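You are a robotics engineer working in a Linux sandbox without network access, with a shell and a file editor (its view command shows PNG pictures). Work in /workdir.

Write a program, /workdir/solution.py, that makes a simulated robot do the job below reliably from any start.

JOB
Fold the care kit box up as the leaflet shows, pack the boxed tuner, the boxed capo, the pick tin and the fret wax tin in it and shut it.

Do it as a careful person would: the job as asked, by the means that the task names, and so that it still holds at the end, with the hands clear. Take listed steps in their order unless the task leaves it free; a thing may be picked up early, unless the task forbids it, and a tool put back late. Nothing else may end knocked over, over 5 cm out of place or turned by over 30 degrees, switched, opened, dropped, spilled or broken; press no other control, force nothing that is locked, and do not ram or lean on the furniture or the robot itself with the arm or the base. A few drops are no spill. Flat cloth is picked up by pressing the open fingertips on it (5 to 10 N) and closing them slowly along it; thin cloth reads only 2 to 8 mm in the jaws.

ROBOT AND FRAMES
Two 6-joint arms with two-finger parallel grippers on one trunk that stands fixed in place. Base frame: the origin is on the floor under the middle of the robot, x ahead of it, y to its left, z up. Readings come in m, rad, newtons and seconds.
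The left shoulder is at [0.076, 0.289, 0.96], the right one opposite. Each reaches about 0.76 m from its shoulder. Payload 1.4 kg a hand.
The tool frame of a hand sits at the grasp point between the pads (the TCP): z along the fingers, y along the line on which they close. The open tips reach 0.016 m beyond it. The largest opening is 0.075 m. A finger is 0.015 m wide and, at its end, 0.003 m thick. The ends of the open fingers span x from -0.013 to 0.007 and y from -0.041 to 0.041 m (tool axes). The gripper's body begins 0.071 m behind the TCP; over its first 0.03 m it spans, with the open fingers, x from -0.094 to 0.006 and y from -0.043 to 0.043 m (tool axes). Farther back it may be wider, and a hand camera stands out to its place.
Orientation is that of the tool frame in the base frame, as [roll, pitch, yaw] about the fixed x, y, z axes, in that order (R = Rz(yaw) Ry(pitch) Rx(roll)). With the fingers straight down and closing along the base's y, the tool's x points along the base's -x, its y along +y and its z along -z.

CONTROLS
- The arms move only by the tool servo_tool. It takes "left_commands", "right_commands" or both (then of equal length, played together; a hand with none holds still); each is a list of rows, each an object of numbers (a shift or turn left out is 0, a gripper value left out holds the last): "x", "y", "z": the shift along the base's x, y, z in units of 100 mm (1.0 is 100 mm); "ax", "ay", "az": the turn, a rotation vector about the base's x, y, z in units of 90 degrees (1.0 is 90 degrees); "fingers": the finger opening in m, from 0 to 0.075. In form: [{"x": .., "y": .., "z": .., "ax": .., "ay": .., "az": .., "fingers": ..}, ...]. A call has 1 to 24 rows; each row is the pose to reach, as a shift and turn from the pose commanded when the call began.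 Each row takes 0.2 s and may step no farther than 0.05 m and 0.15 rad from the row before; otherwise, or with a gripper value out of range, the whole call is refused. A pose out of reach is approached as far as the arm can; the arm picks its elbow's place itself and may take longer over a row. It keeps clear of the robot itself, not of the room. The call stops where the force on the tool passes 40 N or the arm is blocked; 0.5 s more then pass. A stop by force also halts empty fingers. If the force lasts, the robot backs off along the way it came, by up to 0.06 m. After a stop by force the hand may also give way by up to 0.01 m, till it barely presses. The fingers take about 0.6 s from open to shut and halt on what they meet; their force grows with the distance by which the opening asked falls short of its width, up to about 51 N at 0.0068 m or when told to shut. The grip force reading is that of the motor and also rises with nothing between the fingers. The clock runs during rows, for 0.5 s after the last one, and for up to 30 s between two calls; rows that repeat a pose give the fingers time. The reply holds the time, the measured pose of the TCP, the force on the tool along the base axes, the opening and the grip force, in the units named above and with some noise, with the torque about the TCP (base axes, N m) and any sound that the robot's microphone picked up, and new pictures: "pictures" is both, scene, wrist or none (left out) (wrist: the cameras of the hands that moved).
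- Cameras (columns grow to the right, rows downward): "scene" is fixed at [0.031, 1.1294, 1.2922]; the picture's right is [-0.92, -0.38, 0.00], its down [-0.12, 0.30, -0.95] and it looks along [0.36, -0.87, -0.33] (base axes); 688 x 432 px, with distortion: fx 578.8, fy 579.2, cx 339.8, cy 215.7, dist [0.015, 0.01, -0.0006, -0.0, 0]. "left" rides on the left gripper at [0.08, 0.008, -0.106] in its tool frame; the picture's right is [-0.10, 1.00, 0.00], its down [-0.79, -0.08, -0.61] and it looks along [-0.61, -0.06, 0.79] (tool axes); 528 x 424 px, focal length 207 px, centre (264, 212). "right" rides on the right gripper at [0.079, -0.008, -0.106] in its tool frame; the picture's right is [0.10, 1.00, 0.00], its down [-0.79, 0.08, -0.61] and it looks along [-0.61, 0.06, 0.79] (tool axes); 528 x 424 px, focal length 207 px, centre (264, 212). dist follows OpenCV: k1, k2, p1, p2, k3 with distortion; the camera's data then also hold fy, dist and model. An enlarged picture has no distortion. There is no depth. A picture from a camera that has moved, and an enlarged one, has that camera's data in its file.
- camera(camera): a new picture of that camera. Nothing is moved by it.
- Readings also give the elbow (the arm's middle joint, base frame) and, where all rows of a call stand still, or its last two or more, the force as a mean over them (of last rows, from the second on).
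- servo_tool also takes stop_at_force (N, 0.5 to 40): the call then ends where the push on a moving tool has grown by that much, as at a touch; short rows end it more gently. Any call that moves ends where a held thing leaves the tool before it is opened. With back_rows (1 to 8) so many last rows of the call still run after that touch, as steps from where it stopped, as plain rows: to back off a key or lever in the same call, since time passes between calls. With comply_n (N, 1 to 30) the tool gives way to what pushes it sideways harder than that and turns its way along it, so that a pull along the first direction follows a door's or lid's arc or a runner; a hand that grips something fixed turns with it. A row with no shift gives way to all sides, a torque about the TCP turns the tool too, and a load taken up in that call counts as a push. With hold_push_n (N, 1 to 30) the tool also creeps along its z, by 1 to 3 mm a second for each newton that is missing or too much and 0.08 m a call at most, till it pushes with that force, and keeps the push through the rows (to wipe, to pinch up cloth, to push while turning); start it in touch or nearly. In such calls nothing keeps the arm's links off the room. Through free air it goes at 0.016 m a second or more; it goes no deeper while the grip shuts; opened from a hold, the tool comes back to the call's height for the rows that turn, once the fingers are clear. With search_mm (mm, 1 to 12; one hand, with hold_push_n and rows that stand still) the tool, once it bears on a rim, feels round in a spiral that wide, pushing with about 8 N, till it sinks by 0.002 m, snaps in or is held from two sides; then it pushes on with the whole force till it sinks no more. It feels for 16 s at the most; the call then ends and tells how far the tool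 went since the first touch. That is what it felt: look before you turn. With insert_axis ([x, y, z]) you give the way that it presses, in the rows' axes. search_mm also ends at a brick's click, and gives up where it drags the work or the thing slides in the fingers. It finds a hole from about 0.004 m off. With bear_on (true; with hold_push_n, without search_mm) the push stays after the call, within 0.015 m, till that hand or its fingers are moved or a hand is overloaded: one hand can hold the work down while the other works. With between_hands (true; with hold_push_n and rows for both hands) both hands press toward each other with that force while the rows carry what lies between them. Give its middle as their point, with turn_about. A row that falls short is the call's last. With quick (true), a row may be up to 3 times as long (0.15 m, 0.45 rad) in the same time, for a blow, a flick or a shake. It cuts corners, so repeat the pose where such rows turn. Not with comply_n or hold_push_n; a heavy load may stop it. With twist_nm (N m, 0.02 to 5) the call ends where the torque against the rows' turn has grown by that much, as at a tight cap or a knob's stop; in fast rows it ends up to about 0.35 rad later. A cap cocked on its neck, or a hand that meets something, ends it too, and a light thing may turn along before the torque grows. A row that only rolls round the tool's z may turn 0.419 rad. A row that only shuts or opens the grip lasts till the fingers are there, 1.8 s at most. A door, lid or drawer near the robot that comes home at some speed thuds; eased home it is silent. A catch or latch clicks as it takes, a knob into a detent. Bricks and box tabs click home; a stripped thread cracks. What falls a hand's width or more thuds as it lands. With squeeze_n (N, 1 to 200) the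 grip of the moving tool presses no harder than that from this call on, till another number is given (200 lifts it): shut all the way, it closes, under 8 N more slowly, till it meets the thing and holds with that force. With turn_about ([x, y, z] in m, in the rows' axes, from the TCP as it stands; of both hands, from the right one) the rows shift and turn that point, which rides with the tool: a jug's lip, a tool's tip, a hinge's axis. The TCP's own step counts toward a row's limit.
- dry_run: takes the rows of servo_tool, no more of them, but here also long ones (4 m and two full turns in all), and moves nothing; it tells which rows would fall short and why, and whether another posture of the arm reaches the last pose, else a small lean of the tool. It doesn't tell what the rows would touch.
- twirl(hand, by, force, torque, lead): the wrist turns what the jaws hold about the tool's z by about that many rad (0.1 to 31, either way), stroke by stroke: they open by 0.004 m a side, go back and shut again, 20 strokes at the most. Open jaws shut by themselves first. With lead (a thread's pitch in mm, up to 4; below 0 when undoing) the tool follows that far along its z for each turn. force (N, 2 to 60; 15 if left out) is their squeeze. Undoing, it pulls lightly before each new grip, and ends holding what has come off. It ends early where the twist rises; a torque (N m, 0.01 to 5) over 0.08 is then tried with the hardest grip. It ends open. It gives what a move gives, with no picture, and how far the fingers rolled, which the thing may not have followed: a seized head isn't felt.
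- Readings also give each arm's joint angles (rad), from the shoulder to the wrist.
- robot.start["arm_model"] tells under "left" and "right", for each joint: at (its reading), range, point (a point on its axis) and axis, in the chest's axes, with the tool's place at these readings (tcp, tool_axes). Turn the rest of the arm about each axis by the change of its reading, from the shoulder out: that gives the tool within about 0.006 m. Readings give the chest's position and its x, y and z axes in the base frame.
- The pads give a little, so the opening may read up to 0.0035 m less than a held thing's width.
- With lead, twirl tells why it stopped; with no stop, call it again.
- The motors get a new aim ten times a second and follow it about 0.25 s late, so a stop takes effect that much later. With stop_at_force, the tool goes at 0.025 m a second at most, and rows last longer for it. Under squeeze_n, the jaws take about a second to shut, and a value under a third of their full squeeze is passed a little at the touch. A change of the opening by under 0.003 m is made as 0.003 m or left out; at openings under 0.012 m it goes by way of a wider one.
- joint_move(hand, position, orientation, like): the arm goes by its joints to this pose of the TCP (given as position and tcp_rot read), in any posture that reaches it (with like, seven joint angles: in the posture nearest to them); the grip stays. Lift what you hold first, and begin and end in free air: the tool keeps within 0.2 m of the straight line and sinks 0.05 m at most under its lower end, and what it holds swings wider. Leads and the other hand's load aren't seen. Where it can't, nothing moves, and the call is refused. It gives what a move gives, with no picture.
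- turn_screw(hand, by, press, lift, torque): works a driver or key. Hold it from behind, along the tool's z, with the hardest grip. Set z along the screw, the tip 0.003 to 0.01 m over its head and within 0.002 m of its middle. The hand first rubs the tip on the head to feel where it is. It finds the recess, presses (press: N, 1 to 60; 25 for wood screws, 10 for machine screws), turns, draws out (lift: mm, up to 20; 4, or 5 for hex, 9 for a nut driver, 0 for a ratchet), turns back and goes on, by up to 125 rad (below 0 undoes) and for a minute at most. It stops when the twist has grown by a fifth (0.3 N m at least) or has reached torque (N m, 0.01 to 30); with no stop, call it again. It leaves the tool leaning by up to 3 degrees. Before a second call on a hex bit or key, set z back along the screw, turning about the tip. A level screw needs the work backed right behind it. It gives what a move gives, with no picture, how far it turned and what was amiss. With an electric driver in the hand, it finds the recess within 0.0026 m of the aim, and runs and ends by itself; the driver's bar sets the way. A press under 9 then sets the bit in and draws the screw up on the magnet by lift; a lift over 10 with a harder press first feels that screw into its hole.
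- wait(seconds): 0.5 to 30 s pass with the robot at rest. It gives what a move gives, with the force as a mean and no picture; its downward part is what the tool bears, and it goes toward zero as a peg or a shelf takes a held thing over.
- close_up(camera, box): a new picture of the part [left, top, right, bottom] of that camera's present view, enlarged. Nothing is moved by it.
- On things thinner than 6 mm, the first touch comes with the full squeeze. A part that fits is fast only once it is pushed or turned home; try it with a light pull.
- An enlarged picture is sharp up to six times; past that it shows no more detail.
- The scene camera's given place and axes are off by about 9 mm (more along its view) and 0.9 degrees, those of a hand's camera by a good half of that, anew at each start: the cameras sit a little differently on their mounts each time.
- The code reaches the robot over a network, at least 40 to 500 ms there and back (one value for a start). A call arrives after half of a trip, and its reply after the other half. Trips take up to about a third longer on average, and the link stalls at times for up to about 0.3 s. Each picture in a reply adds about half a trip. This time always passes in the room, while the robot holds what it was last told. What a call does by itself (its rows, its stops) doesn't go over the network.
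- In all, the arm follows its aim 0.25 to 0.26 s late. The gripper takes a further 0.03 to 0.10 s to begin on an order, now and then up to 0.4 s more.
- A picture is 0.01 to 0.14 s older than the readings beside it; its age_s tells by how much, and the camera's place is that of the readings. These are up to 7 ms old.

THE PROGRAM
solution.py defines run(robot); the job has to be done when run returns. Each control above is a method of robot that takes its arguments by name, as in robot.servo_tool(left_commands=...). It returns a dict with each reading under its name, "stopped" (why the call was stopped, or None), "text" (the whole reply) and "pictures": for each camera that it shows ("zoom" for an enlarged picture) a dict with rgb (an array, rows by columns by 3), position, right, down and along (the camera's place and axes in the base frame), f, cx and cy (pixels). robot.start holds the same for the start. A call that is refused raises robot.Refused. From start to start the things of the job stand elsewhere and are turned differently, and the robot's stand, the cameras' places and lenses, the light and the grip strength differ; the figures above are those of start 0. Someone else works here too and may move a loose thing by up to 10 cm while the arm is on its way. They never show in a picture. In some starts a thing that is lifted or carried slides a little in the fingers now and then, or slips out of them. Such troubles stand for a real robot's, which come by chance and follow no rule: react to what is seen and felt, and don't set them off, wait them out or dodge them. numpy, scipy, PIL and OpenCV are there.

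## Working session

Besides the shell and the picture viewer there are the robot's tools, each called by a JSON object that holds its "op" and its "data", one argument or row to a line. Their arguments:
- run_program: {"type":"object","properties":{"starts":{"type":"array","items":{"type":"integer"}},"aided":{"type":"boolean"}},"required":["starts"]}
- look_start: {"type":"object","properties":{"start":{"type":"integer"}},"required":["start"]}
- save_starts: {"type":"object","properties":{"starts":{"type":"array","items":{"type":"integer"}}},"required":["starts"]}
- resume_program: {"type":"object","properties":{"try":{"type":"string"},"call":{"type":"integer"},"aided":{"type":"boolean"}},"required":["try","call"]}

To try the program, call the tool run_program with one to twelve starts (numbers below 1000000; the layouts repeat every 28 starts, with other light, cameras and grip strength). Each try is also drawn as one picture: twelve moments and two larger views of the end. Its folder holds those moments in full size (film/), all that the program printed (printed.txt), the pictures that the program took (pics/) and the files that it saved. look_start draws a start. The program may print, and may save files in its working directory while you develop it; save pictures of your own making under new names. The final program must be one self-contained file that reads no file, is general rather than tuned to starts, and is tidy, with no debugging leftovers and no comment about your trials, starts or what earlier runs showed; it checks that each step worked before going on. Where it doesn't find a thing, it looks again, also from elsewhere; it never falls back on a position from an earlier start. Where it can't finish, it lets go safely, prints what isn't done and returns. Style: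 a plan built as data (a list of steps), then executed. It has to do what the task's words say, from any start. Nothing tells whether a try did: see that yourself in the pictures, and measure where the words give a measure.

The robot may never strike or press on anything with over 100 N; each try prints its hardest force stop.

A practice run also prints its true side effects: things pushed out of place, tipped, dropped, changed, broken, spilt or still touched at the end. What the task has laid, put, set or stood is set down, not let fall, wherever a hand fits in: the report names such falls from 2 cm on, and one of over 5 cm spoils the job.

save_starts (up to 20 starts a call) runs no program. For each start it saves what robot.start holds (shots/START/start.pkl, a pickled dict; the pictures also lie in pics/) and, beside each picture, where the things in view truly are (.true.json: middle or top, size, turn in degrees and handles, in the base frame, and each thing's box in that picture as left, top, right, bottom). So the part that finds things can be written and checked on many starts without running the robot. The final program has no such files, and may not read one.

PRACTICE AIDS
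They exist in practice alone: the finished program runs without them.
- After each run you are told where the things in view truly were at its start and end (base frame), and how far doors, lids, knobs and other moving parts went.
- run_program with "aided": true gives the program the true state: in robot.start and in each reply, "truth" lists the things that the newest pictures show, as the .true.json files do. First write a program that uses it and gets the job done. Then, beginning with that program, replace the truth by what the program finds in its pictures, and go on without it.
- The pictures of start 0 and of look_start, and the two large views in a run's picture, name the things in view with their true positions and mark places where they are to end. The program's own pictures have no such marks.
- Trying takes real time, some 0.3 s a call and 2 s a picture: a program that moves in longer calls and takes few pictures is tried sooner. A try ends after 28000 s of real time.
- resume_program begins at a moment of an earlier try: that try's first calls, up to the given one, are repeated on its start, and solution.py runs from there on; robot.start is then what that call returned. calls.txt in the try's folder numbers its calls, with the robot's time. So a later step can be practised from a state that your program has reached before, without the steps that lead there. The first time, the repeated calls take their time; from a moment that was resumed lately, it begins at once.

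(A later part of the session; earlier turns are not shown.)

{"op": "run_program", "data": {
  "starts": [8,13,0,2,5,35],
  "aided": true
}}

```text
start 8: the program ran to its end; ended at 1752 s after 727 calls; force stops 0; side effects: none; picture: runs/100_start8/film.png
truly, at the start (base frame, m): care kit box middle [0.363, 0.07, 0.754], turned -180.0 degrees; boxed tuner middle [0.394, 0.38, 0.764], turned 10.0 degrees; care kit box inside top [0.363, 0.069, 0.756], turned -180.0 degrees; boxed capo middle [0.293, 0.299, 0.762], turned 104.0 degrees; pick tin middle [0.47, -0.313, 0.761], turned -131.0 degrees; fret wax tin middle [0.283, -0.338, 0.762], turned -48.0 degrees; care kit box right front ear middle [0.252, 0.172, 0.754], turned to -0.0 degrees (shut 90.0, open 0.0); care kit box front wall middle [0.362, 0.171, 0.754], turned to -0.0 degrees (shut 90.0, open 0.0); care kit box right side middle [0.252, 0.07, 0.754], turned to 0.0 degrees (shut 90.0, open 0.0); care kit box wall top middle [0.362, 0.199, 0.754], turned to -0.0 degrees (shut 90.0, open 0.0); care kit box right lid wing middle [0.264, -0.13, 0.754], turned to 0.0 degrees (shut 90.0, open 0.0); care kit box right back ear middle [0.253, -0.031, 0.754], turned to 0.0 degrees (shut 90.0, open 0.0); care kit box inner wall middle [0.362, 0.225, 0.754], turned to 0.0 degrees (shut 90.0, open 0.0); packing board middle [0.363, 0.024, 0.746], turned -90.0 degrees; care kit box lid middle [0.364, -0.126, 0.754], turned to 0.0 degrees (shut 90.0, open 0.0); care kit box back wall middle [0.364, -0.03, 0.754], turned to -0.0 degrees (shut 90.0, open 0.0)
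truly, at the end (base frame, m): care kit box middle [0.377, 0.035, 0.754], turned 180.0 degrees; boxed tuner middle [0.338, 0.064, 0.767], turned -1.0 degrees; boxed capo middle [0.414, 0.065, 0.765], turned 180.0 degrees; care kit box wall top middle [0.377, 0.108, 0.803], turned to 79.4 degrees (shut 90.0, open 0.0); teal t-shirt middle [0.558, -0.631, 0.772], its own corners (two of the hem, then the upper outer ends) [[0.479, -0.635, 0.741], [0.551, -0.627, 0.741], [0.607, -0.729, 0.741], [0.503, -0.554, 0.741]], the middle of its top edge [0.642, -0.653, 0.745], 20% lying open; care kit box front wall middle [0.377, 0.111, 0.779], turned to 89.5 degrees (shut 90.0, open 0.0); care kit box inner wall middle [0.377, 0.104, 0.78], turned to 99.8 degrees (shut 90.0, open 0.0); care kit box lid flap middle [0.377, 0.1, 0.776], turned to 84.4 degrees (shut 90.0, open 0.0); care kit box back wall middle [0.376, -0.043, 0.779], turned to 87.5 degrees (shut 90.0, open 0.0); care kit box lid middle [0.377, 0.028, 0.799], turned to 95.1 degrees (shut 90.0, open 0.0); care kit box right side middle [0.29, 0.035, 0.779], turned to 89.7 degrees (shut 90.0, open 0.0); care kit box right lid wing middle [0.294, 0.03, 0.781], turned to 87.9 degrees (shut 90.0, open 0.0); care kit box left side middle [0.463, 0.034, 0.779], turned to 89.7 degrees (shut 90.0, open 0.0); packing board middle [0.363, 0.024, 0.746], turned -90.0 degrees
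truly, parts that move: care kit box right front ear turns from 90 (shut) to 0 (open) degrees: -0 at the start, -2.6 to 144.5 on the way, 89.6 at the end; care kit box front wall turns from 90 (shut) to 0 (open) degrees: -0 at the start, -0.4 to 90.6 on the way, 89.5 at the end; care kit box right side turns from 90 (shut) to 0 (open) degrees: 0 at the start, 0 to 135.7 on the way, 89.7 at the end; care kit box wall top turns from 90 (shut) to 0 (open) degrees: -0 at the start, -0.2 to 81.5 on the way, 79.4 at the end; care kit box right lid wing turns from 90 (shut) to 0 (open) degrees: 0 at the start, 0 to 147.6 on the way, 87.9 at the end; care kit box right back ear turns from 90 (shut) to 0 (open) degrees: 0 at the start, -2.6 to 142 on the way, 89.7 at the end; care kit box inner wall turns from 90 (shut) to 0 (open) degrees: 0 at the start, 0 to 132 on the way, 99.8 at the end; care kit box lid turns from 90 (shut) to 0 (open) degrees: 0 at the start, -0.5 to 95.1 on the way, 95.1 at the end
pack the pick tin: the pick tin is not between the fingers
pack the pick tin: an arm fell short of its path
steps 29 calls 725 1175s ['start the inner wall x2', 'start the near side x2', 'start the far side x2', 'pack the pick tin x3']

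start 13: the program ran to its end; ended at 1306 s after 549 calls; force stops 0; side effects: none; picture: runs/100_start13/film.png
truly, at the start (base frame, m): care kit box middle [0.426, 0.132, 0.754], turned 169.0 degrees; boxed tuner middle [0.405, 0.435, 0.764], turned 144.0 degrees; care kit box inside top [0.426, 0.13, 0.756], turned 169.0 degrees; boxed capo middle [0.292, 0.455, 0.762], turned -36.0 degrees; pick tin middle [0.341, -0.362, 0.748], turned -152.0 degrees; fret wax tin middle [0.28, -0.253, 0.762], turned 47.0 degrees; care kit box right lid wing middle [0.29, -0.044, 0.754], turned to 0.0 degrees (shut 90.0, open 0.0); care kit box right back ear middle [0.299, 0.055, 0.754], turned to 0.0 degrees (shut 90.0, open 0.0); care kit box lid middle [0.389, -0.061, 0.754], turned to 0.0 degrees (shut 90.0, open 0.0); care kit box back wall middle [0.407, 0.033, 0.754], turned to -0.0 degrees (shut 90.0, open 0.0); packing board middle [0.375, 0.07, 0.746], turned -90.0 degrees; care kit box lid flap middle [0.371, -0.15, 0.754], turned to 0.0 degrees (shut 90.0, open 0.0); care kit box right front ear middle [0.337, 0.254, 0.754], turned to -0.0 degrees (shut 90.0, open 0.0); care kit box right side middle [0.318, 0.153, 0.754], turned to 0.0 degrees (shut 90.0, open 0.0); care kit box front wall middle [0.446, 0.231, 0.754], turned to -0.0 degrees (shut 90.0, open 0.0); care kit box wall top middle [0.451, 0.258, 0.754], turned to -0.0 degrees (shut 90.0, open 0.0)
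truly, at the end (base frame, m): care kit box middle [0.388, 0.037, 0.754], turned 180.0 degrees; boxed tuner middle [0.405, 0.436, 0.764], turned 144.0 degrees; care kit box inside top [0.388, 0.035, 0.756], turned 180.0 degrees; boxed capo middle [0.292, 0.456, 0.762], turned -36.0 degrees; pick tin middle [0.341, -0.362, 0.748], turned -152.0 degrees; fret wax tin middle [0.416, -0.376, 0.749], turned 2.0 degrees; care kit box lid flap middle [0.388, -0.25, 0.755], turned to 0.2 degrees (shut 90.0, open 0.0); care kit box wall top middle [0.388, 0.143, 0.796], turned to 36.9 degrees (shut 90.0, open 0.0); care kit box right lid wing middle [0.288, -0.162, 0.755], turned to 0.2 degrees (shut 90.0, open 0.0); teal t-shirt middle [0.558, -0.58, 0.772], its own corners (two of the hem, then the upper outer ends) [[0.479, -0.585, 0.741], [0.551, -0.576, 0.741], [0.608, -0.679, 0.741], [0.503, -0.504, 0.741]], the middle of its top edge [0.642, -0.603, 0.745], 20% lying open; care kit box lid middle [0.388, -0.159, 0.754], turned to 0.0 degrees (shut 90.0, open 0.0); care kit box inner wall middle [0.388, 0.12, 0.805], turned to 76.2 degrees (shut 90.0, open 0.0); care kit box front wall middle [0.388, 0.128, 0.774], turned to 51.8 degrees (shut 90.0, open 0.0); care kit box right front ear middle [0.328, 0.112, 0.782], turned to 86.2 degrees (shut 90.0, open 0.0); care kit box left lid wing middle [0.489, -0.162, 0.755], turned to 0.2 degrees (shut 90.0, open 0.0); care kit box back wall middle [0.388, -0.064, 0.754], turned to -0.0 degrees (shut 90.0, open 0.0)
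truly, parts that move: care kit box right lid wing turns from 90 (shut) to 0 (open) degrees: 0 at the start, 0 to 0.3 on the way, 0.2 at the end; care kit box right back ear turns from 90 (shut) to 0 (open) degrees: 0 at the start, -1.2 to 140.6 on the way, 80.5 at the end; care kit box lid turns from 90 (shut) to 0 (open) degrees: 0 at the start, -0.1 to 1.5 on the way, 0 at the end; care kit box back wall turns from 90 (shut) to 0 (open) degrees: -0 at the start, -0.5 to 0.3 on the way, -0 at the end; care kit box lid flap turns from 90 (shut) to 0 (open) degrees: 0 at the start, 0 to 0.4 on the way, 0.2 at the end; care kit box right front ear turns from 90 (shut) to 0 (open) degrees: -0 at the start, -1.4 to 142.5 on the way, 86.2 at the end; care kit box right side turns from 90 (shut) to 0 (open) degrees: 0 at the start, 0 to 134.9 on the way, 82.4 at the end; care kit box front wall turns from 90 (shut) to 0 (open) degrees: -0 at the start, -0.3 to 90.9 on the way, 51.8 at the end
FAILED 14 roll the front wall over
steps 14 calls 547 895s ['start the inner wall x2', 'start the far side x2', 'roll the front wall over x6']

start 0: the program ran to its end; ended at 1690 s after 689 calls; force stops 0; side effects: none; picture: runs/100_start0/film.png
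truly, at the start (base frame, m): care kit box middle [0.486, 0.025, 0.754], turned 180.0 degrees; boxed tuner middle [0.57, 0.332, 0.764], turned 77.0 degrees; care kit box inside top [0.486, 0.024, 0.756], turned 180.0 degrees; boxed capo middle [0.363, 0.245, 0.762], turned -86.0 degrees; pick tin middle [0.498, -0.367, 0.761], turned -17.0 degrees; fret wax tin middle [0.383, -0.44, 0.749], turned 115.0 degrees; care kit box right front ear middle [0.376, 0.128, 0.754], turned to -0.0 degrees (shut 90.0, open 0.0); care kit box right side middle [0.375, 0.026, 0.754], turned to 0.0 degrees (shut 90.0, open 0.0); care kit box front wall middle [0.486, 0.126, 0.754], turned to -0.0 degrees (shut 90.0, open 0.0); care kit box right lid wing middle [0.385, -0.174, 0.754], turned to 0.0 degrees (shut 90.0, open 0.0); care kit box right back ear middle [0.375, -0.075, 0.754], turned to 0.0 degrees (shut 90.0, open 0.0); care kit box wall top middle [0.486, 0.154, 0.754], turned to -0.0 degrees (shut 90.0, open 0.0); care kit box inner wall middle [0.486, 0.18, 0.754], turned to 0.0 degrees (shut 90.0, open 0.0); packing board middle [0.486, -0.021, 0.746], turned -90.0 degrees; care kit box lid middle [0.486, -0.171, 0.754], turned to 0.0 degrees (shut 90.0, open 0.0); care kit box back wall middle [0.486, -0.075, 0.754], turned to -0.0 degrees (shut 90.0, open 0.0)
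truly, at the end (base frame, m): care kit box middle [0.412, 0.03, 0.754], turned 177.0 degrees; blue plug middle [0.505, 0.613, 0.747], turned 170.0 degrees; green plug middle [0.535, 0.613, 0.747], turned 130.0 degrees; care kit box wall top middle [0.416, 0.103, 0.803], turned to 79.6 degrees (shut 90.0, open 0.0); care kit box right front ear middle [0.359, 0.107, 0.779], turned to 89.6 degrees (shut 90.0, open 0.0); care kit box front wall middle [0.417, 0.106, 0.779], turned to 89.5 degrees (shut 90.0, open 0.0); green plug middle [0.575, 0.613, 0.747], turned 166.0 degrees; care kit box inner wall middle [0.416, 0.099, 0.78], turned to 99.4 degrees (shut 90.0, open 0.0); care kit box lid flap middle [0.416, 0.095, 0.78], turned to 86.1 degrees (shut 90.0, open 0.0); white plug middle [0.605, 0.621, 0.745], turned 121.0 degrees; care kit box back wall middle [0.407, -0.048, 0.779], turned to 87.5 degrees (shut 90.0, open 0.0); white plug middle [0.645, 0.621, 0.745], turned 165.0 degrees; care kit box right side middle [0.325, 0.035, 0.779], turned to 89.4 degrees (shut 90.0, open 0.0); care kit box right lid wing middle [0.331, 0.03, 0.783], turned to 92.1 degrees (shut 90.0, open 0.0); care kit box lid middle [0.412, 0.023, 0.801], turned to 93.6 degrees (shut 90.0, open 0.0); teal t-shirt middle [0.658, -0.68, 0.772], its own corners (two of the hem, then the upper outer ends) [[0.579, -0.685, 0.741], [0.651, -0.676, 0.741], [0.708, -0.779, 0.741], [0.604, -0.604, 0.741]], the middle of its top edge [0.742, -0.703, 0.745], 20% lying open
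truly, parts that move: care kit box right front ear turns from 90 (shut) to 0 (open) degrees: -0 at the start, -1.4 to 135.9 on the way, 89.6 at the end; care kit box right side turns from 90 (shut) to 0 (open) degrees: 0 at the start, 0 to 134 on the way, 89.4 at the end; care kit box front wall turns from 90 (shut) to 0 (open) degrees: -0 at the start, -0.3 to 90.7 on the way, 89.5 at the end; care kit box right lid wing turns from 90 (shut) to 0 (open) degrees: 0 at the start, 0 to 156.2 on the way, 92.1 at the end; care kit box right back ear turns from 90 (shut) to 0 (open) degrees: 0 at the start, -1.1 to 141.7 on the way, 89.6 at the end; care kit box wall top turns from 90 (shut) to 0 (open) degrees: -0 at the start, -0 to 84.6 on the way, 79.6 at the end; care kit box inner wall turns from 90 (shut) to 0 (open) degrees: 0 at the start, -0.2 to 132.5 on the way, 99.4 at the end; care kit box lid turns from 90 (shut) to 0 (open) degrees: 0 at the start, -0.7 to 93.6 on the way, 93.6 at the end
steps 29 calls 687 1137s ['start the inner wall x2', 'start the near side x2', 'start the far side x2', 'fold the far back ear in x2']

start 2: the program ran to its end; ended at 1577 s after 688 calls; force stops 0; side effects: none; picture: runs/100_start2/film.png
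truly, at the start (base frame, m): care kit box middle [0.434, -0.042, 0.754], turned -179.0 degrees; boxed tuner middle [0.517, 0.292, 0.764], turned -43.0 degrees; care kit box inside top [0.435, -0.044, 0.756], turned -179.0 degrees; boxed capo middle [0.418, 0.317, 0.758], turned -43.0 degrees; pick tin middle [0.567, -0.355, 0.761], turned 9.0 degrees; fret wax tin middle [0.496, -0.499, 0.755], turned 2.0 degrees; care kit box right back ear middle [0.325, -0.143, 0.754], turned to 0.0 degrees (shut 90.0, open 0.0); care kit box right lid wing middle [0.336, -0.242, 0.754], turned to 0.0 degrees (shut 90.0, open 0.0); care kit box back wall middle [0.435, -0.143, 0.754], turned to -0.0 degrees (shut 90.0, open 0.0); care kit box lid middle [0.436, -0.238, 0.754], turned to 0.0 degrees (shut 90.0, open 0.0); packing board middle [0.435, -0.089, 0.746], turned -89.0 degrees; care kit box right side middle [0.324, -0.043, 0.754], turned to 0.0 degrees (shut 90.0, open 0.0); care kit box right front ear middle [0.323, 0.059, 0.754], turned to -0.0 degrees (shut 90.0, open 0.0); care kit box lid flap middle [0.437, -0.329, 0.754], turned to 0.0 degrees (shut 90.0, open 0.0); care kit box left lid wing middle [0.537, -0.24, 0.754], turned to 0.0 degrees (shut 90.0, open 0.0); care kit box left back ear middle [0.546, -0.141, 0.754], turned to 0.0 degrees (shut 90.0, open 0.0)
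truly, at the end (base frame, m): care kit box middle [0.412, 0.047, 0.754], turned -179.0 degrees; boxed tuner middle [0.318, 0.36, 0.751], turned -1.0 degrees; care kit box inside top [0.412, 0.045, 0.756], turned -179.0 degrees; boxed capo middle [0.419, 0.322, 0.757], turned -42.0 degrees; pick tin middle [0.439, -0.435, 0.761], turned -95.0 degrees; fret wax tin middle [0.496, -0.506, 0.749], turned 6.0 degrees; care kit box lid flap middle [0.415, -0.24, 0.755], turned to 0.9 degrees (shut 90.0, open 0.0); green plug middle [0.525, 0.563, 0.747], turned 166.0 degrees; care kit box wall top middle [0.41, 0.154, 0.795], turned to 40.6 degrees (shut 90.0, open 0.0); care kit box right lid wing middle [0.314, -0.153, 0.755], turned to 0.2 degrees (shut 90.0, open 0.0); white plug middle [0.555, 0.571, 0.745], turned 121.0 degrees; care kit box inner wall middle [0.41, 0.131, 0.804], turned to 75.4 degrees (shut 90.0, open 0.0); care kit box front wall middle [0.41, 0.139, 0.773], turned to 50.3 degrees (shut 90.0, open 0.0); care kit box lid middle [0.414, -0.149, 0.754], turned to 0.0 degrees (shut 90.0, open 0.0); care kit box right front ear middle [0.35, 0.119, 0.782], turned to 91.2 degrees (shut 90.0, open 0.0); white plug middle [0.595, 0.571, 0.745], turned 165.0 degrees
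truly, parts that move: care kit box right back ear turns from 90 (shut) to 0 (open) degrees: 0 at the start, -1 to 144.8 on the way, 79.3 at the end; care kit box right lid wing turns from 90 (shut) to 0 (open) degrees: 0 at the start, 0 to 0.3 on the way, 0.2 at the end; care kit box back wall turns from 90 (shut) to 0 (open) degrees: -0 at the start, -0.6 to 0.4 on the way, -0 at the end; care kit box lid turns from 90 (shut) to 0 (open) degrees: 0 at the start, -0.3 to 2.6 on the way, 0 at the end; care kit box right side turns from 90 (shut) to 0 (open) degrees: 0 at the start, 0 to 134.7 on the way, 83.4 at the end; care kit box right front ear turns from 90 (shut) to 0 (open) degrees: -0 at the start, -1.3 to 141.8 on the way, 91.2 at the end; care kit box lid flap turns from 90 (shut) to 0 (open) degrees: 0 at the start, 0 to 1.1 on the way, 0.9 at the end; care kit box left lid wing turns from 90 (shut) to 0 (open) degrees: 0 at the start, 0 to 0.3 on the way, 0.2 at the end
FAILED 14 roll the front wall over
steps 14 calls 686 1076s ['start the inner wall x2', 'start the near side x2', 'start the far side x2', 'roll the front wall over x6']

start 5: the program ran to its end; ended at 1465 s after 580 calls; force stops 0; side effects: none; picture: runs/100_start5/film.png
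truly, at the start (base frame, m): care kit box middle [0.417, 0.104, 0.754], turned 174.0 degrees; boxed tuner middle [0.397, 0.391, 0.764], turned 69.0 degrees; care kit box inside top [0.416, 0.102, 0.756], turned 174.0 degrees; boxed capo middle [0.312, 0.437, 0.756], turned -149.0 degrees; pick tin middle [0.507, -0.235, 0.761], turned -177.0 degrees; fret wax tin middle [0.251, -0.259, 0.762], turned 22.0 degrees; care kit box right lid wing middle [0.297, -0.084, 0.754], turned to 0.0 degrees (shut 90.0, open 0.0); care kit box lid middle [0.397, -0.091, 0.754], turned to 0.0 degrees (shut 90.0, open 0.0); care kit box inner wall middle [0.432, 0.258, 0.754], turned to 0.0 degrees (shut 90.0, open 0.0); care kit box right front ear middle [0.317, 0.217, 0.754], turned to -0.0 degrees (shut 90.0, open 0.0); care kit box right back ear middle [0.297, 0.015, 0.754], turned to 0.0 degrees (shut 90.0, open 0.0); care kit box wall top middle [0.43, 0.231, 0.754], turned to -0.0 degrees (shut 90.0, open 0.0); care kit box back wall middle [0.407, 0.004, 0.754], turned to -0.0 degrees (shut 90.0, open 0.0); care kit box front wall middle [0.427, 0.204, 0.754], turned to -0.0 degrees (shut 90.0, open 0.0); care kit box lid flap middle [0.388, -0.182, 0.754], turned to 0.0 degrees (shut 90.0, open 0.0); packing board middle [0.385, 0.018, 0.746], turned -89.0 degrees
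truly, at the end (base frame, m): care kit box middle [0.402, 0.039, 0.754], turned -179.0 degrees; boxed tuner middle [0.418, 0.465, 0.751], turned 31.0 degrees; care kit box inside top [0.402, 0.038, 0.756], turned -179.0 degrees; boxed capo middle [0.311, 0.441, 0.755], turned -150.0 degrees; pick tin middle [0.402, -0.421, 0.748], turned 153.0 degrees; fret wax tin middle [0.319, -0.42, 0.749], turned -83.0 degrees; care kit box lid flap middle [0.407, -0.248, 0.755], turned to 0.2 degrees (shut 90.0, open 0.0); care kit box wall top middle [0.4, 0.146, 0.796], turned to 23.6 degrees (shut 90.0, open 0.0); yellow plug middle [0.335, 0.663, 0.747], turned 168.0 degrees; blue plug middle [0.365, 0.663, 0.747], turned 31.0 degrees; yellow plug middle [0.295, 0.663, 0.747], turned 119.0 degrees; care kit box right lid wing middle [0.306, -0.162, 0.755], turned to 0.2 degrees (shut 90.0, open 0.0); blue plug middle [0.405, 0.663, 0.747], turned 170.0 degrees; red plug middle [0.265, 0.663, 0.747], turned 171.0 degrees; care kit box inner wall middle [0.401, 0.126, 0.81], turned to 76.2 degrees (shut 90.0, open 0.0); care kit box lid middle [0.406, -0.157, 0.754], turned to 0.0 degrees (shut 90.0, open 0.0)
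truly, parts that move: care kit box right lid wing turns from 90 (shut) to 0 (open) degrees: 0 at the start, 0 to 0.3 on the way, 0.2 at the end; care kit box lid turns from 90 (shut) to 0 (open) degrees: 0 at the start, -0.2 to 1.4 on the way, 0 at the end; care kit box inner wall turns from 90 (shut) to 0 (open) degrees: 0 at the start, -0.2 to 128.2 on the way, 76.2 at the end; care kit box right front ear turns from 90 (shut) to 0 (open) degrees: -0 at the start, -1.3 to 138.7 on the way, 81.9 at the end; care kit box right back ear turns from 90 (shut) to 0 (open) degrees: 0 at the start, -0.2 to 144.1 on the way, 78.9 at the end; care kit box wall top turns from 90 (shut) to 0 (open) degrees: -0 at the start, -0.7 to 48.5 on the way, 23.6 at the end; care kit box back wall turns from 90 (shut) to 0 (open) degrees: -0 at the start, -0.6 to 0.3 on the way, -0 at the end; care kit box front wall turns from 90 (shut) to 0 (open) degrees: -0 at the start, -0.4 to 91.1 on the way, 51.9 at the end
FAILED 14 roll the front wall over
steps 14 calls 577 937s ['start the inner wall x2', 'fold the far back ear in x2', 'roll the front wall over x6']

start 35: the program ran to its end; ended at 1991 s after 750 calls; force stops 0; side effects: none; picture: runs/100_start35/film.png
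truly, at the start (base frame, m): care kit box middle [0.481, 0.061, 0.754], turned -180.0 degrees; boxed tuner middle [0.593, 0.363, 0.764], turned 142.0 degrees; care kit box inside top [0.481, 0.059, 0.756], turned -180.0 degrees; boxed capo middle [0.369, 0.361, 0.762], turned 16.0 degrees; pick tin middle [0.595, -0.301, 0.761], turned -121.0 degrees; fret wax tin middle [0.357, -0.326, 0.762], turned 81.0 degrees; care kit box right lid wing middle [0.383, -0.139, 0.754], turned to 0.0 degrees (shut 90.0, open 0.0); care kit box right back ear middle [0.372, -0.04, 0.754], turned to 0.0 degrees (shut 90.0, open 0.0); care kit box right front ear middle [0.37, 0.162, 0.754], turned to -0.0 degrees (shut 90.0, open 0.0); care kit box right side middle [0.371, 0.06, 0.754], turned to 0.0 degrees (shut 90.0, open 0.0); care kit box lid middle [0.483, -0.136, 0.754], turned to 0.0 degrees (shut 90.0, open 0.0); care kit box back wall middle [0.482, -0.04, 0.754], turned to -0.0 degrees (shut 90.0, open 0.0); care kit box lid flap middle [0.483, -0.227, 0.754], turned to 0.0 degrees (shut 90.0, open 0.0); care kit box front wall middle [0.481, 0.161, 0.754], turned to -0.0 degrees (shut 90.0, open 0.0); care kit box wall top middle [0.481, 0.189, 0.754], turned to -0.0 degrees (shut 90.0, open 0.0); care kit box inner wall middle [0.48, 0.216, 0.754], turned to 0.0 degrees (shut 90.0, open 0.0)
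truly, at the end (base frame, m): care kit box middle [0.404, 0.03, 0.754], turned 179.0 degrees; red plug middle [0.325, 0.663, 0.747], turned 13.0 degrees; red plug middle [0.365, 0.663, 0.747], turned 171.0 degrees; yellow plug middle [0.395, 0.663, 0.747], turned 119.0 degrees; yellow plug middle [0.435, 0.663, 0.747], turned 168.0 degrees; blue plug middle [0.465, 0.663, 0.747], turned 31.0 degrees; care kit box wall top middle [0.405, 0.103, 0.803], turned to 74.9 degrees (shut 90.0, open 0.0); care kit box right front ear middle [0.348, 0.104, 0.779], turned to 89.6 degrees (shut 90.0, open 0.0); blue plug middle [0.505, 0.663, 0.747], turned 170.0 degrees; care kit box front wall middle [0.405, 0.106, 0.779], turned to 89.6 degrees (shut 90.0, open 0.0); care kit box inner wall middle [0.405, 0.099, 0.781], turned to 104.0 degrees (shut 90.0, open 0.0); care kit box lid flap middle [0.405, 0.095, 0.777], turned to 84.9 degrees (shut 90.0, open 0.0); green plug middle [0.535, 0.663, 0.747], turned 130.0 degrees; green plug middle [0.575, 0.663, 0.747], turned 166.0 degrees; care kit box back wall middle [0.403, -0.048, 0.779], turned to 87.6 degrees (shut 90.0, open 0.0); yellow lead middle [0.415, 0.768, 0.743]
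truly, parts that move: care kit box right lid wing turns from 90 (shut) to 0 (open) degrees: 0 at the start, 0 to 154.7 on the way, 91.4 at the end; care kit box right back ear turns from 90 (shut) to 0 (open) degrees: 0 at the start, -1.5 to 142.4 on the way, 89.9 at the end; care kit box right front ear turns from 90 (shut) to 0 (open) degrees: -0 at the start, -2.2 to 141.9 on the way, 89.6 at the end; care kit box right side turns from 90 (shut) to 0 (open) degrees: 0 at the start, 0 to 135 on the way, 89.6 at the end; care kit box lid turns from 90 (shut) to 0 (open) degrees: 0 at the start, -0.6 to 94.9 on the way, 94.9 at the end; care kit box back wall turns from 90 (shut) to 0 (open) degrees: -0 at the start, -0.6 to 90.5 on the way, 87.6 at the end; care kit box lid flap turns from 90 (shut) to 0 (open) degrees: 0 at the start, 0 to 107.8 on the way, 84.9 at the end; care kit box front wall turns from 90 (shut) to 0 (open) degrees: -0 at the start, -0.4 to 90.6 on the way, 89.6 at the end
pack the fret wax tin: an arm fell short of its path
steps 29 calls 748 1309s ['start the inner wall x3', 'start the near side x2', 'start the far side x2', 'pack the fret wax tin x2']
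```

```bash
cd /workdir; ./sm 100 | cut -c1-1400; awk '/^14 roll/{f=1} f' runs/100_start13/log.txt | grep -v "    # " | head -48 | cut -c1-130
```

```text
== 100_start0 |0: . |1: s s s s |2: s s |3: . <slid [22, -5, 0] > [-4, 1, 0]> I=15/15 I=28/30 |4: N=12/14 N=19/22 |5: N=82/79 |6: . <slid [59, -3, 1] > [0, -3, 0]> F=11/13 F=24/27 |7: F=77/80 |8: [5,1,0]F=69/70,FF=88/85!@233 |9: N=76/74,NF=82/80 |10: [5,-1,0]F=64/64,FB=66/67!@264 F=67/68,FB=82/85 |11: N=73/70,NB=78/84 |12: [5,1,0]F=79/80!@307 |13: N=83/80 |14: <>> 387 heard click, click> W=90/89,I=99/96 |15: . <slid [-58, 10, 2] > [-1, -4, 0]> NW=19/21 |16: NW=94/93 |17: . <slid [61, -2, 1] > [2, 0, 0]> FW=23/25 |18: FW=89/92 |19: LF=23/25 |20: LF=63/65 |21: B=18/19 |22: B=43/43 |23: s s |24: s s |25: s s |26: s s |27: . s s s s |28: L=68/69,FB=83/90,NB=84/90!@652 B=86/88,L=94/94,LF=76/86,FB=83/90,NB=84/90!@687
== 100_start13 |0: . |1: s s s s |2: s s |3: . <slid [40, 104, -12] > [-2, 14, -2]> I=14/16 I=27/30 |4: N=18/19 |5: N=83/80 |6: F=14/21!@157 F=34/40,N=73/79!@178 |7: F=76/79 |8: F=67/69,FF=84/84 |9: N=72/73,NF=87/84 |10: F=66/68,FB=86/86 |11: N=75/73,NB=80/83 |12: F=78/80 |13: N=82/80 |14: <f 360 l False want [37. 73. 49.] is [36. 74. 44.] [-12.  -9.  36.]> W=53/53,I=79/76 <f 394 l False want [-20.  48.  38.] is [-20.  52.  44.] [ 3. -1. 28.]> W=52/52,I=78/76 <f 429 l False want [-20.  48.  38.] is [-22.  54.  44.] [ 4. -0. 29.]> W=52/52,I=77/78 <f 462 l False want [-20.  48.  38.] is [-23.  52.  42.] [ 5. -4. 30.]> W=52/52,I=78/77 <f 495 l False want [-20.  51.  42.] is [-20.  55.  46.] [ 2.  2. 28.]> W=51/52,I=65/76 . <slid [0, 23, -3] > [3, 6, 0]> <f 541 l False want [-20.  48.  38.] is [-25.  56.  45.] [ 2.  1. 30.]> W=53/52,I=80/76
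== 100_start2 |0: . |1: s s s s |2: s s s s |3: . <slid [24, -72, 1] > [-1, -10, -2]> I=14/16 I=27/30 |4: N=15/18 N=26/28 |5: N=84/80 |6: F=12/18!@173 F=28/32 |7: F=81/84 |8: F=72/73,FF=84/81 |9: N=75/72,NF=85/84 |10: F=68/68,FB=69/69 |11: N=75/74,NB=86/86 |12: . <slid [-13, -17, 4] > [-9, -4, 2]> F=89/84 |13: N=78/80 |14: . <slid [-15, -1, 1] > [-3, -2, 2]> <f 471 l False want [37. 76. 52.] is [35. 81. 43.] [-6. -6. 36.]> W=53/53,I=86/74 <f 516 l False want [-20.  48.  38.] is [-25.  53.  40.] [ 3. -3. 28.]> W=53/52,I=83/76 <f 556 l False want [-20.  48.  38.] is [-17.  51.  42.] [ 9. -3. 27.]> W=54/52,I=83/77 . <slid [11, 25, 0] > [2, 9, 0]> <f 611 l False want [-20.  48.  38.] is [-25.  56.  42.] [ 7.  0. 29.]> W=54/52,I=81/77 <f 648 l False want [-20.  48.  38.] is [-21.  54.  42.] [ 5. -4. 27.]> W=55/52,I=79/75 <f 675 l False want [-20.  56.  48.] is [-27.  65.  48.] [-2. 11. 19.]> W=52/50,I=80/75
== 100_start35 |0: . |1: s s s s |2: s s s s |3: . <slid [20, 32, 0] > [-3, 2, 1]> I=5/5 I=17/20 I=43/43 |4: N=10/12 N=20/23 |5: N=82/80 |6: . <slid [59, 0, 1] > [-2, -4, -1]> F=16/19 F=22/26 |7: F=78/81 |8: F=69/71,FF=86/88 |9: N=73/73,NF=84/84 |10: . <slid [-12, -6, 2] > [0, 2, 1]> F=67/68,FB=84/86 |11: N=73/75,NB=84/84 |12: F=80/81 |13: N=85/80 |14: <>> 427 heard click, click> W=90/90,I=99/99 |15: . <slid [-48, 12, 0] > [1, -1, 0]> NW=21/24 |16: NW=94/92 |17: . <slid [66, -2, 1] > [6, 1, 0]> [-2,-5,0]FW=24/25!@520 |18: FW=88/91 |19: LF=22/24 |20: LF=58/61 |21: B=19/20 |22: . <slid [13, -5, -4] > [0, -1, 0]> B=44/43 |23: s s |24: s s |25: s s |26: <>> 679 right hand out of reach, approached as far as the arm can row 15 (row 15: the arm would meet the robot'> <TROUBLE 679 Trouble('an arm fell short of its path')> . s s |27: . s s s s . s |28: L=71/70,NB=83/90!@716 B=85/88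,L=94/95,LF=84/85,NB=83/90!@748
== 100_start5 |0: . |1: s(32 err 26) s s s |2: s s s s s s s |3: . <slid [19, 76, -7] > [-3, 10, 0]> I=14/17 I=30/32 |4: N=18/19 |5: N=83/79 |6: F=19/21 |7: F=72/74 |8: F=65/66,FF=86/84 |9: N=75/72,NF=84/82 |10: F=58/60,FB=68/65 F=63/65,FB=82/82 |11: N=75/72,NB=86/85 |12: F=74/75 |13: N=79/79 |14: W=50/51,I=76/76 <f 431 l False want [-20.  51.  42.] is [-23.  59.  46.] [ 3. -1. 29.]> W=51/52,I=71/76,NF=88/82!@439 <f 463 l False want [-20.  51.  42.] is [-23.  59.  47.] [ 1.  1. 28.]> W=51/52,I=73/76,NF=91/82!@471 NF=91/82!@489 <slid [-3, 22, 0] > [2, 2, 0]> <f 505 l False want [-20.  54.  46.] is [-19.  53.  47.] [ 3. -4. 20.]> W=52/52,I=72/76,NF=92/82!@517 <f 540 l False want [-20.  51.  42.] is [-21.  56.  46.] [-0. -3. 28.]> W=52/52,I=71/76,NF=92/82!@549 <f 565 l False want [-20.  56.  48.] is [-18.  51.  48.] [ 1. -4. 20.]> W=52/52,I=71/76,NF=93/82!@577
== 100_start8 |0: . |1: s s s s |2: s s s s s s |3: . <slid [-11, 42, 0] > [3, 7, 0]> I=14/17 I=29/31 |4: N=11/12 N=22/24 |5: N=83/80 |6: F=12/19!@197 F=29/34 |7: [6,-2,0]F=76/79!@246 |8: F=69/71,FF=88/85 |9: N=76/73,NF=86/86 |10: F=67/68,FB=84/85 |11: N=77/74,NB=84/84 |12: [5,-3,-1]F=77/79!@324 |13: N=79/80 |14: <>> 407 heard click, click> W=90/90,I=99/99 |15: NW=21/22 |16: NW=90/88 |17: FW=23/25 |18: FW=86/89 |19: [0,-6,0]LF=24/24!@528 |20: [1,-5,0]LF=54/57!@550 |21: B=19/20 |22: B=43/43 |23: s s |24: s s |25: s <TROUBLE 621 Trouble('the pick tin is not between the fingers')> . s s <>> 638 right hand out of reach, approached as far as the arm can row 16 (row 16: the arm would meet the robot'> <TROUBLE 638 Trouble('an arm fell short of its path')> . s s |26: s s |27: . s s s s |28: L=69/67 B=87/88,L=92/95,LF=87/84
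14 roll the front wall over call 294 555s
  297 confirm [-2.6, -0.5, 0.0] [-1, -2, 0]
    #f 302 l True want [-20. 133.  33.] is [-21. 135.  31.] [-1.  5. -2.]
    #f 303 l True want [-20. 122.  47.] is [-21. 123.  46.] [-1.  4. -2.]
    #f 304 l True want [-20. 105.  59.] is [-21. 104.  59.] [-1.  3.  0.]
    #f 306 l True want [-20.  82.  67.] is [-21.  81.  69.] [-4.  2.  5.]
    #f 307 l True want [-20.  62.  68.] is [-20.  64.  68.] [-2.  2.  3.]
    #f 308 l True want [-20.  57.  62.] is [-21.  56.  63.] [-5.  4.  4.]
    #f 309 l True want [-20.  54.  52.] is [-20.  54.  54.] [-4.  2.  9.]
    #f 317 l True want [-20.  50.  48.] is [-23.  57.  48.] [-0.  5. 13.]
    #f 321 l True want [-20.  46.  45.] is [-15.  35.  40.] [-2.  0.  0.]
    #f 325 l True want [-20.  44.  40.] is [-15.  40.  39.] [ 1. -4.  4.]
    #f 329 l True want [-20.  48.  33.] is [-16.  46.  31.] [ 0. -6.  3.]
    #f 330 l True want [-20.  49.  32.] is [-20.  49.  31.] [ 4. -7.  4.]
    #f 334 l True want [-20.  49.  32.] is [-23.  53.  34.] [-3.  0.  2.]
    #f 338 l True want [-20.  49.  32.] is [-22.  53.  33.] [-3.  1.  2.]
    #f 339 l True want [-20.  49.  32.] is [-21.  51.  31.] [-1. -3. -0.]
    #f 340 l True want [-20.  49.  32.] is [-20.  48.  31.] [-2. -2. -1.]
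    #f 341 l True want [-20.  49.  32.] is [-19.  47.  31.] [-0. -3. -1.]
    #f 345 l True want [-20.  49.  32.] is [-18.  47.  33.] [-1. -1. -0.]
    #f 346 l True want [-20.  49.  32.] is [-21.  48.  32.] [-1. -3. -1.]
    #f 348 l True want [-20.  49.  31.] is [-20.  50.  32.] [-2.  1.  4.]
    #f 349 l True want [-20.  52.  28.] is [-19.  53.  26.] [ 2. -6.  1.]
    #f 350 l True want [37. 79. 56.] is [34. 78. 53.] [ 1. -6.  0.]
    #f 351 l True want [37. 79. 54.] is [34. 78. 51.] [-2. -7. 10.]
    #f 355 l True want [37. 79. 54.] is [36. 77. 51.] [-8. -7. 17.]
    #f 356 l True want [37. 78. 54.] is [36. 77. 50.] [-10. -10.  22.]
    #f 357 l True want [37. 77. 53.] is [36. 77. 49.] [-10.  -8.  25.]
    #f 358 l True want [37. 76. 52.] is [37. 75. 49.] [-12.  -6.  26.]
    #f 359 l True want [37. 74. 50.] is [36. 75. 44.] [-10.  -6.  26.]
   f 360 l False want [37. 73. 49.] is [36. 74. 44.] [-12.  -9.  36.]
  369 measure True [0, -1, 0] W=53/53 I=79/76 [383.0, 47.0, 0.0] 
  371 confirm [-0.8, 0.0, -0.0] [-1, -1, 0]
    #f 379 l True want [-20.  74.  50.] is [-20.  74.  50.] [-3.  3.  9.]
    #f 383 l True want [-20.  70.  52.] is [-18.  73.  52.] [-3.  2.  0.]
    #f 384 l True want [-20.  58.  49.] is [-18.  57.  50.] [-4.  4.  3.]
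    #f 385 l True want [-20.  56.  48.] is [-18.  56.  49.] [-2.  2.  5.]
    #f 386 l True want [-20.  54.  46.] is [-18.  54.  47.] [-2.  2.  7.]
    #f 392 l True want [-20.  51.  42.] is [-18.  52.  44.] [ 0.  2. 17.]
   f 394 l False want [-20.  48.  38.] is [-20.  52.  44.] [ 3. -1. 28.]
  401 measure True [0, -1, 0] W=52/52 I=78/76 [384.0, 48.0, -0.0] 
  403 confirm [-0.7, -0.5, -0.1] [-1, -2, 0]
    #f 411 l True want [-20.  75.  50.] is [-21.  74.  47.] [-4.  1. 10.]
    #f 415 l True want [-20.  70.  52.] is [-19.  72.  51.] [ 5. -1. -1.]
    #f 416 l True want [-20.  58.  49.] is [-19.  56.  51.] [-5.  3.  2.]
    #f 418 l True want [-20.  56.  48.] is [-19.  54.  48.] [-1.  1.  5.]
    #f 419 l True want [-20.  54.  46.] is [-19.  54.  46.] [-4.  3.  5.]
    #f 428 l True want [-20.  51.  42.] is [-20.  54.  46.] [ 2.  1. 20.]
```

```bash
cd /workdir; for r in 100_start2 100_start5 100_start0 100_start35; do echo $r; awk '/^14 roll/{f=1} f' runs/$r/log.txt | grep -v "    # " | awk '/measure/&&/W=/{print;exit} {print}' | grep -v "#f.*[ -]20. *1[0-9][0-9]" | sed 's/True //; s/want //; s/    #f //' | cut -c1-90 | head -34 | paste - - ; done; ./mk "CHEAT=False" 100_start13 "14:STOP=15;FWATCH='W T I F N FF NF';PLAN[14]=PLAN[14]._replace(tries=1)" 100_start2 "14:STOP=15;FWATCH='W T I F N FF NF';PLAN[14]=PLAN[14]._replace(tries=1)" 100_start5 "14:STOP=15;FWATCH='W T I F N FF NF';PLAN[14]=PLAN[14]._replace(tries=1)"
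```

```text
100_start2
14 roll the front wall over call 340 629s	  343 confirm [-1.0, -0.4, 0.1] [-1, -1, 0]
350 r [  19. -199.   -0.] is [  19. -200.    0.] [-2.  2.  7.]	350 l [22. 26. -0.] is [ 6. 36. -1.] [-3. -4. 19.]
  356 measure [-2, -2, 0] [399.0, 28.0, 2.0] 	  slid [-15, -1, 1] > [-3, -2, 2]
  358 confirm [-0.9, 3.3, 0.2] [-3, 1, 0]	378 l [-20.  83.  71.] is [-27.  86.  68.] [-4.  2.  4.]
382 l [-20.  63.  70.] is [-26.  67.  65.] [-5.  3.  3.]	386 l [-20.  57.  62.] is [-26.  63.  58.] [ 4. -3.  4.]
390 l [-20.  54.  52.] is [-26.  58.  46.] [ 1. -0.  7.]	398 l [-20.  50.  48.] is [-23.  54.  43.] [ 2. -0.  1.]
402 l [-20.  46.  45.] is [-24.  50.  41.] [ 5. -2.  2.]	406 l [-20.  44.  40.] is [-24.  48.  37.] [ 4. -4.  4.]
410 l [-20.  48.  33.] is [-23.  52.  31.] [-2.  1.  9.]	414 l [-20.  49.  32.] is [-26.  49.  23.] [ 4. -8.  0.]
418 l [-20.  49.  32.] is [-26.  52.  24.] [-1. -6.  1.]	422 l [-20.  49.  32.] is [-24.  56.  24.] [ 2. -5.  2.]
426 l [-20.  49.  32.] is [-25.  55.  23.] [-2. -1.  4.]	430 l [-20.  49.  32.] is [-26.  55.  22.] [ 2. -6.  1.]
434 l [-20.  49.  32.] is [-25.  55.  23.] [ 1. -4.  0.]	438 l [-20.  49.  32.] is [-27.  56.  23.] [ 0. -2.  4.]
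442 l [-20.  49.  32.] is [-27.  55.  21.] [-2. -3.  3.]	446 l [-20.  49.  31.] is [-24.  56.  23.] [ 2. -2.  3.]
450 l [-20.  52.  28.] is [-26.  59.  20.] [-1. -7.  6.]	454 l [37. 79. 56.] is [32. 85. 51.] [ -9. -13.  21.]
458 l [37. 79. 54.] is [34. 86. 50.] [-10. -14.  28.]	462 l [37. 79. 54.] is [33. 85. 46.] [-5. -6. 28.]
466 l [37. 78. 54.] is [34. 84. 46.] [-7. -6. 29.]	470 l [37. 77. 53.] is [35. 81. 44.] [-6. -3. 30.]
   f 471 l False [37. 76. 52.] is [35. 81. 43.] [-6. -6. 36.]	  480 measure [0, -1, 0] W=53/53 I=86/74 [411.0, 41.0, -0.0] 
100_start5
14 roll the front wall over call 328 599s	  331 confirm [-1.0, 0.9, -0.3] [0, 0, 0]
346 l [-20.  82.  68.] is [-17.  82.  67.] [1. 1. 3.]	347 l [-20.  63.  69.] is [-18.  62.  68.] [-2.  4.  3.]
349 l [-20.  57.  62.] is [-18.  55.  63.] [-0.  3.  7.]	353 l [-20.  54.  52.] is [-16.  50.  50.] [ 4. -4. 16.]
361 l [-20.  50.  48.] is [-25.  59.  48.] [ 5. -2.  2.]	365 l [-20.  46.  45.] is [-25.  49.  45.] [ 3. -1.  5.]
366 l [-20.  44.  40.] is [-21.  42.  40.] [-6.  4.  5.]	368 l [-20.  48.  33.] is [-19.  45.  33.] [-2. -0. 10.]
372 l [-20.  49.  32.] is [-19.  48.  29.] [ 2. -4.  0.]	374 l [-20.  49.  32.] is [-20.  47.  30.] [ 2. -7. -0.]
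375 l [-20.  49.  32.] is [-22.  47.  30.] [ 2. -6. -0.]	376 l [-20.  49.  32.] is [-19.  48.  32.] [-1. -3. -0.]
377 l [-20.  49.  32.] is [-19.  49.  33.] [-3. -1.  0.]	378 l [-20.  49.  32.] is [-19.  49.  33.] [-1. -2.  0.]
379 l [-20.  49.  32.] is [-20.  49.  32.] [-2. -1. -0.]	380 l [-20.  49.  32.] is [-20.  49.  32.] [-2. -1.  0.]
381 l [-20.  49.  31.] is [-18.  49.  33.] [-3.  2.  2.]	382 l [-20.  52.  28.] is [-18.  52.  26.] [ 2. -6.  1.]
383 l [37. 79. 56.] is [35. 77. 54.] [ 1. -6.  1.]	384 l [37. 79. 54.] is [36. 78. 51.] [ 0. -6.  7.]
388 l [37. 79. 54.] is [36. 77. 50.] [ -6. -10.  16.]	389 l [37. 78. 54.] is [35. 76. 49.] [-8. -9. 21.]
390 l [37. 77. 53.] is [34. 76. 47.] [-11.  -9.  25.]	392 l [37. 76. 52.] is [40. 75. 44.] [-11.  -5.  27.]
396 l [37. 74. 50.] is [16. 62. 22.] [-2. -3. 18.]	  407 measure [2, -3, 0] W=50/51 I=76/76 [394.0, 46.0, 1.0] 
100_start0
14 roll the front wall over call 317 574s	  319 confirm [-0.9, 2.8, -0.1] [0, 0, 0]
328 l [-20.  82.  69.] is [-21.  81.  70.] [-4.  2.  3.]	329 l [-20.  63.  69.] is [-21.  64.  69.] [-4.  2.  2.]
330 l [-20.  57.  62.] is [-20.  55.  61.] [-5.  2.  5.]	332 l [-20.  54.  52.] is [-21.  54.  54.] [-3.  1. 12.]
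341 l [-20.  50.  48.] is [-23.  55.  48.] [0. 1. 8.]	345 l [-20.  46.  45.] is [-13.  38.  42.] [ 4. -4.  2.]
349 l [-20.  44.  40.] is [-17.  44.  40.] [-1. -3.  3.]	351 l [-20.  48.  33.] is [-18.  46.  34.] [-1. -2.  5.]
352 l [-20.  49.  32.] is [-20.  46.  30.] [ 2. -5.  6.]	354 l [-20.  49.  32.] is [-22.  48.  31.] [-2. -2.  1.]
358 l [-20.  49.  32.] is [-23.  51.  30.] [-1. -6.  0.]	362 l [-20.  49.  32.] is [-21.  53.  33.] [-1. -6.  1.]
365 l [-20.  49.  32.] is [-20.  51.  34.] [-2. -1.  1.]	366 l [-20.  49.  32.] is [-21.  49.  31.] [-0. -2. -0.]
367 l [-20.  49.  32.] is [-20.  47.  30.] [-1. -2. -0.]	368 l [-20.  49.  32.] is [-19.  46.  30.] [-2. -2. -1.]
372 l [-20.  49.  31.] is [-17.  48.  31.] [-0. -1.  1.]	376 l [-20.  52.  28.] is [-18.  50.  27.] [ 2. -7. -0.]
380 l [37. 79. 56.] is [35. 78. 53.] [-4. -3.  7.]	381 l [37. 79. 54.] is [35. 78. 53.] [ -4. -10.  14.]
383 l [37. 79. 54.] is [35. 77. 52.] [-9. -9. 21.]	384 l [37. 78. 54.] is [34. 77. 50.] [ -8. -11.  24.]
385 l [37. 77. 53.] is [35. 77. 50.] [-11. -12.  26.]	386 l [37. 76. 52.] is [38. 76. 47.] [-10.  -9.  27.]
  >> 387 heard click, click	387 l [37. 74. 50.] is [37. 74. 43.] [-7. -7. 27.]
  396 measure [3, 0, 0] W=90/89 I=99/96 [407.0, 40.0, 2.0] 	
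100_start35
14 roll the front wall over call 360 676s	  362 confirm [-0.3, 3.6, -0.0] [-1, 1, 0]
377 l [-20.  80.  62.] is [-17.  80.  62.] [-4.  2.  2.]	378 l [-20.  60.  63.] is [-18.  61.  62.] [-4.  4.  3.]
380 l [-20.  57.  62.] is [-18.  56.  61.] [-2.  2.  2.]	382 l [-20.  54.  52.] is [-18.  55.  53.] [ 3. -0.  9.]
387 l [-20.  50.  48.] is [-19.  50.  46.] [-1.  2.  5.]	388 l [-20.  46.  45.] is [-19.  47.  42.] [-3.  3.  4.]
389 l [-20.  44.  40.] is [-20.  47.  40.] [-2.  3.  5.]	393 l [-20.  48.  33.] is [-22.  48.  31.] [-1.  1.  9.]
397 l [-20.  49.  32.] is [-25.  46.  29.] [ 2. -6.  0.]	400 l [-20.  49.  32.] is [-19.  50.  32.] [-1. -4. -1.]
404 l [-20.  49.  32.] is [-18.  50.  34.] [-2. -0.  0.]	405 l [-20.  49.  32.] is [-20.  48.  33.] [-3.  1.  2.]
407 l [-20.  49.  32.] is [-22.  48.  31.] [-3.  1.  2.]	408 l [-20.  49.  32.] is [-21.  48.  30.] [-3. -1.  0.]
409 l [-20.  49.  32.] is [-19.  47.  31.] [-3. -2. -1.]	410 l [-20.  49.  32.] is [-19.  47.  31.] [-0. -3. -2.]
414 l [-20.  49.  31.] is [-17.  49.  30.] [ 1. -2.  5.]	417 l [-20.  52.  28.] is [-18.  52.  27.] [ 2. -3. -0.]
421 l [37. 79. 56.] is [34. 78. 51.] [-2. -9.  8.]	422 l [37. 79. 54.] is [34. 78. 51.] [ -3. -10.  14.]
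423 l [37. 79. 54.] is [35. 77. 50.] [-6. -9. 20.]	424 l [37. 78. 54.] is [35. 77. 50.] [-8. -9. 22.]
425 l [37. 77. 53.] is [38. 77. 48.] [-9. -7. 24.]	426 l [37. 76. 52.] is [39. 74. 46.] [-6. -5. 20.]
  >> 427 heard click, click	427 l [37. 74. 50.] is [38. 74. 42.] [-3. -5. 25.]
  436 measure [1, 0, 0] W=90/90 I=99/99 [415.0, 42.0, 1.0] 	resume 100_start13 call 294
resume 100_start2 call 340
resume 100_start5 call 328
```

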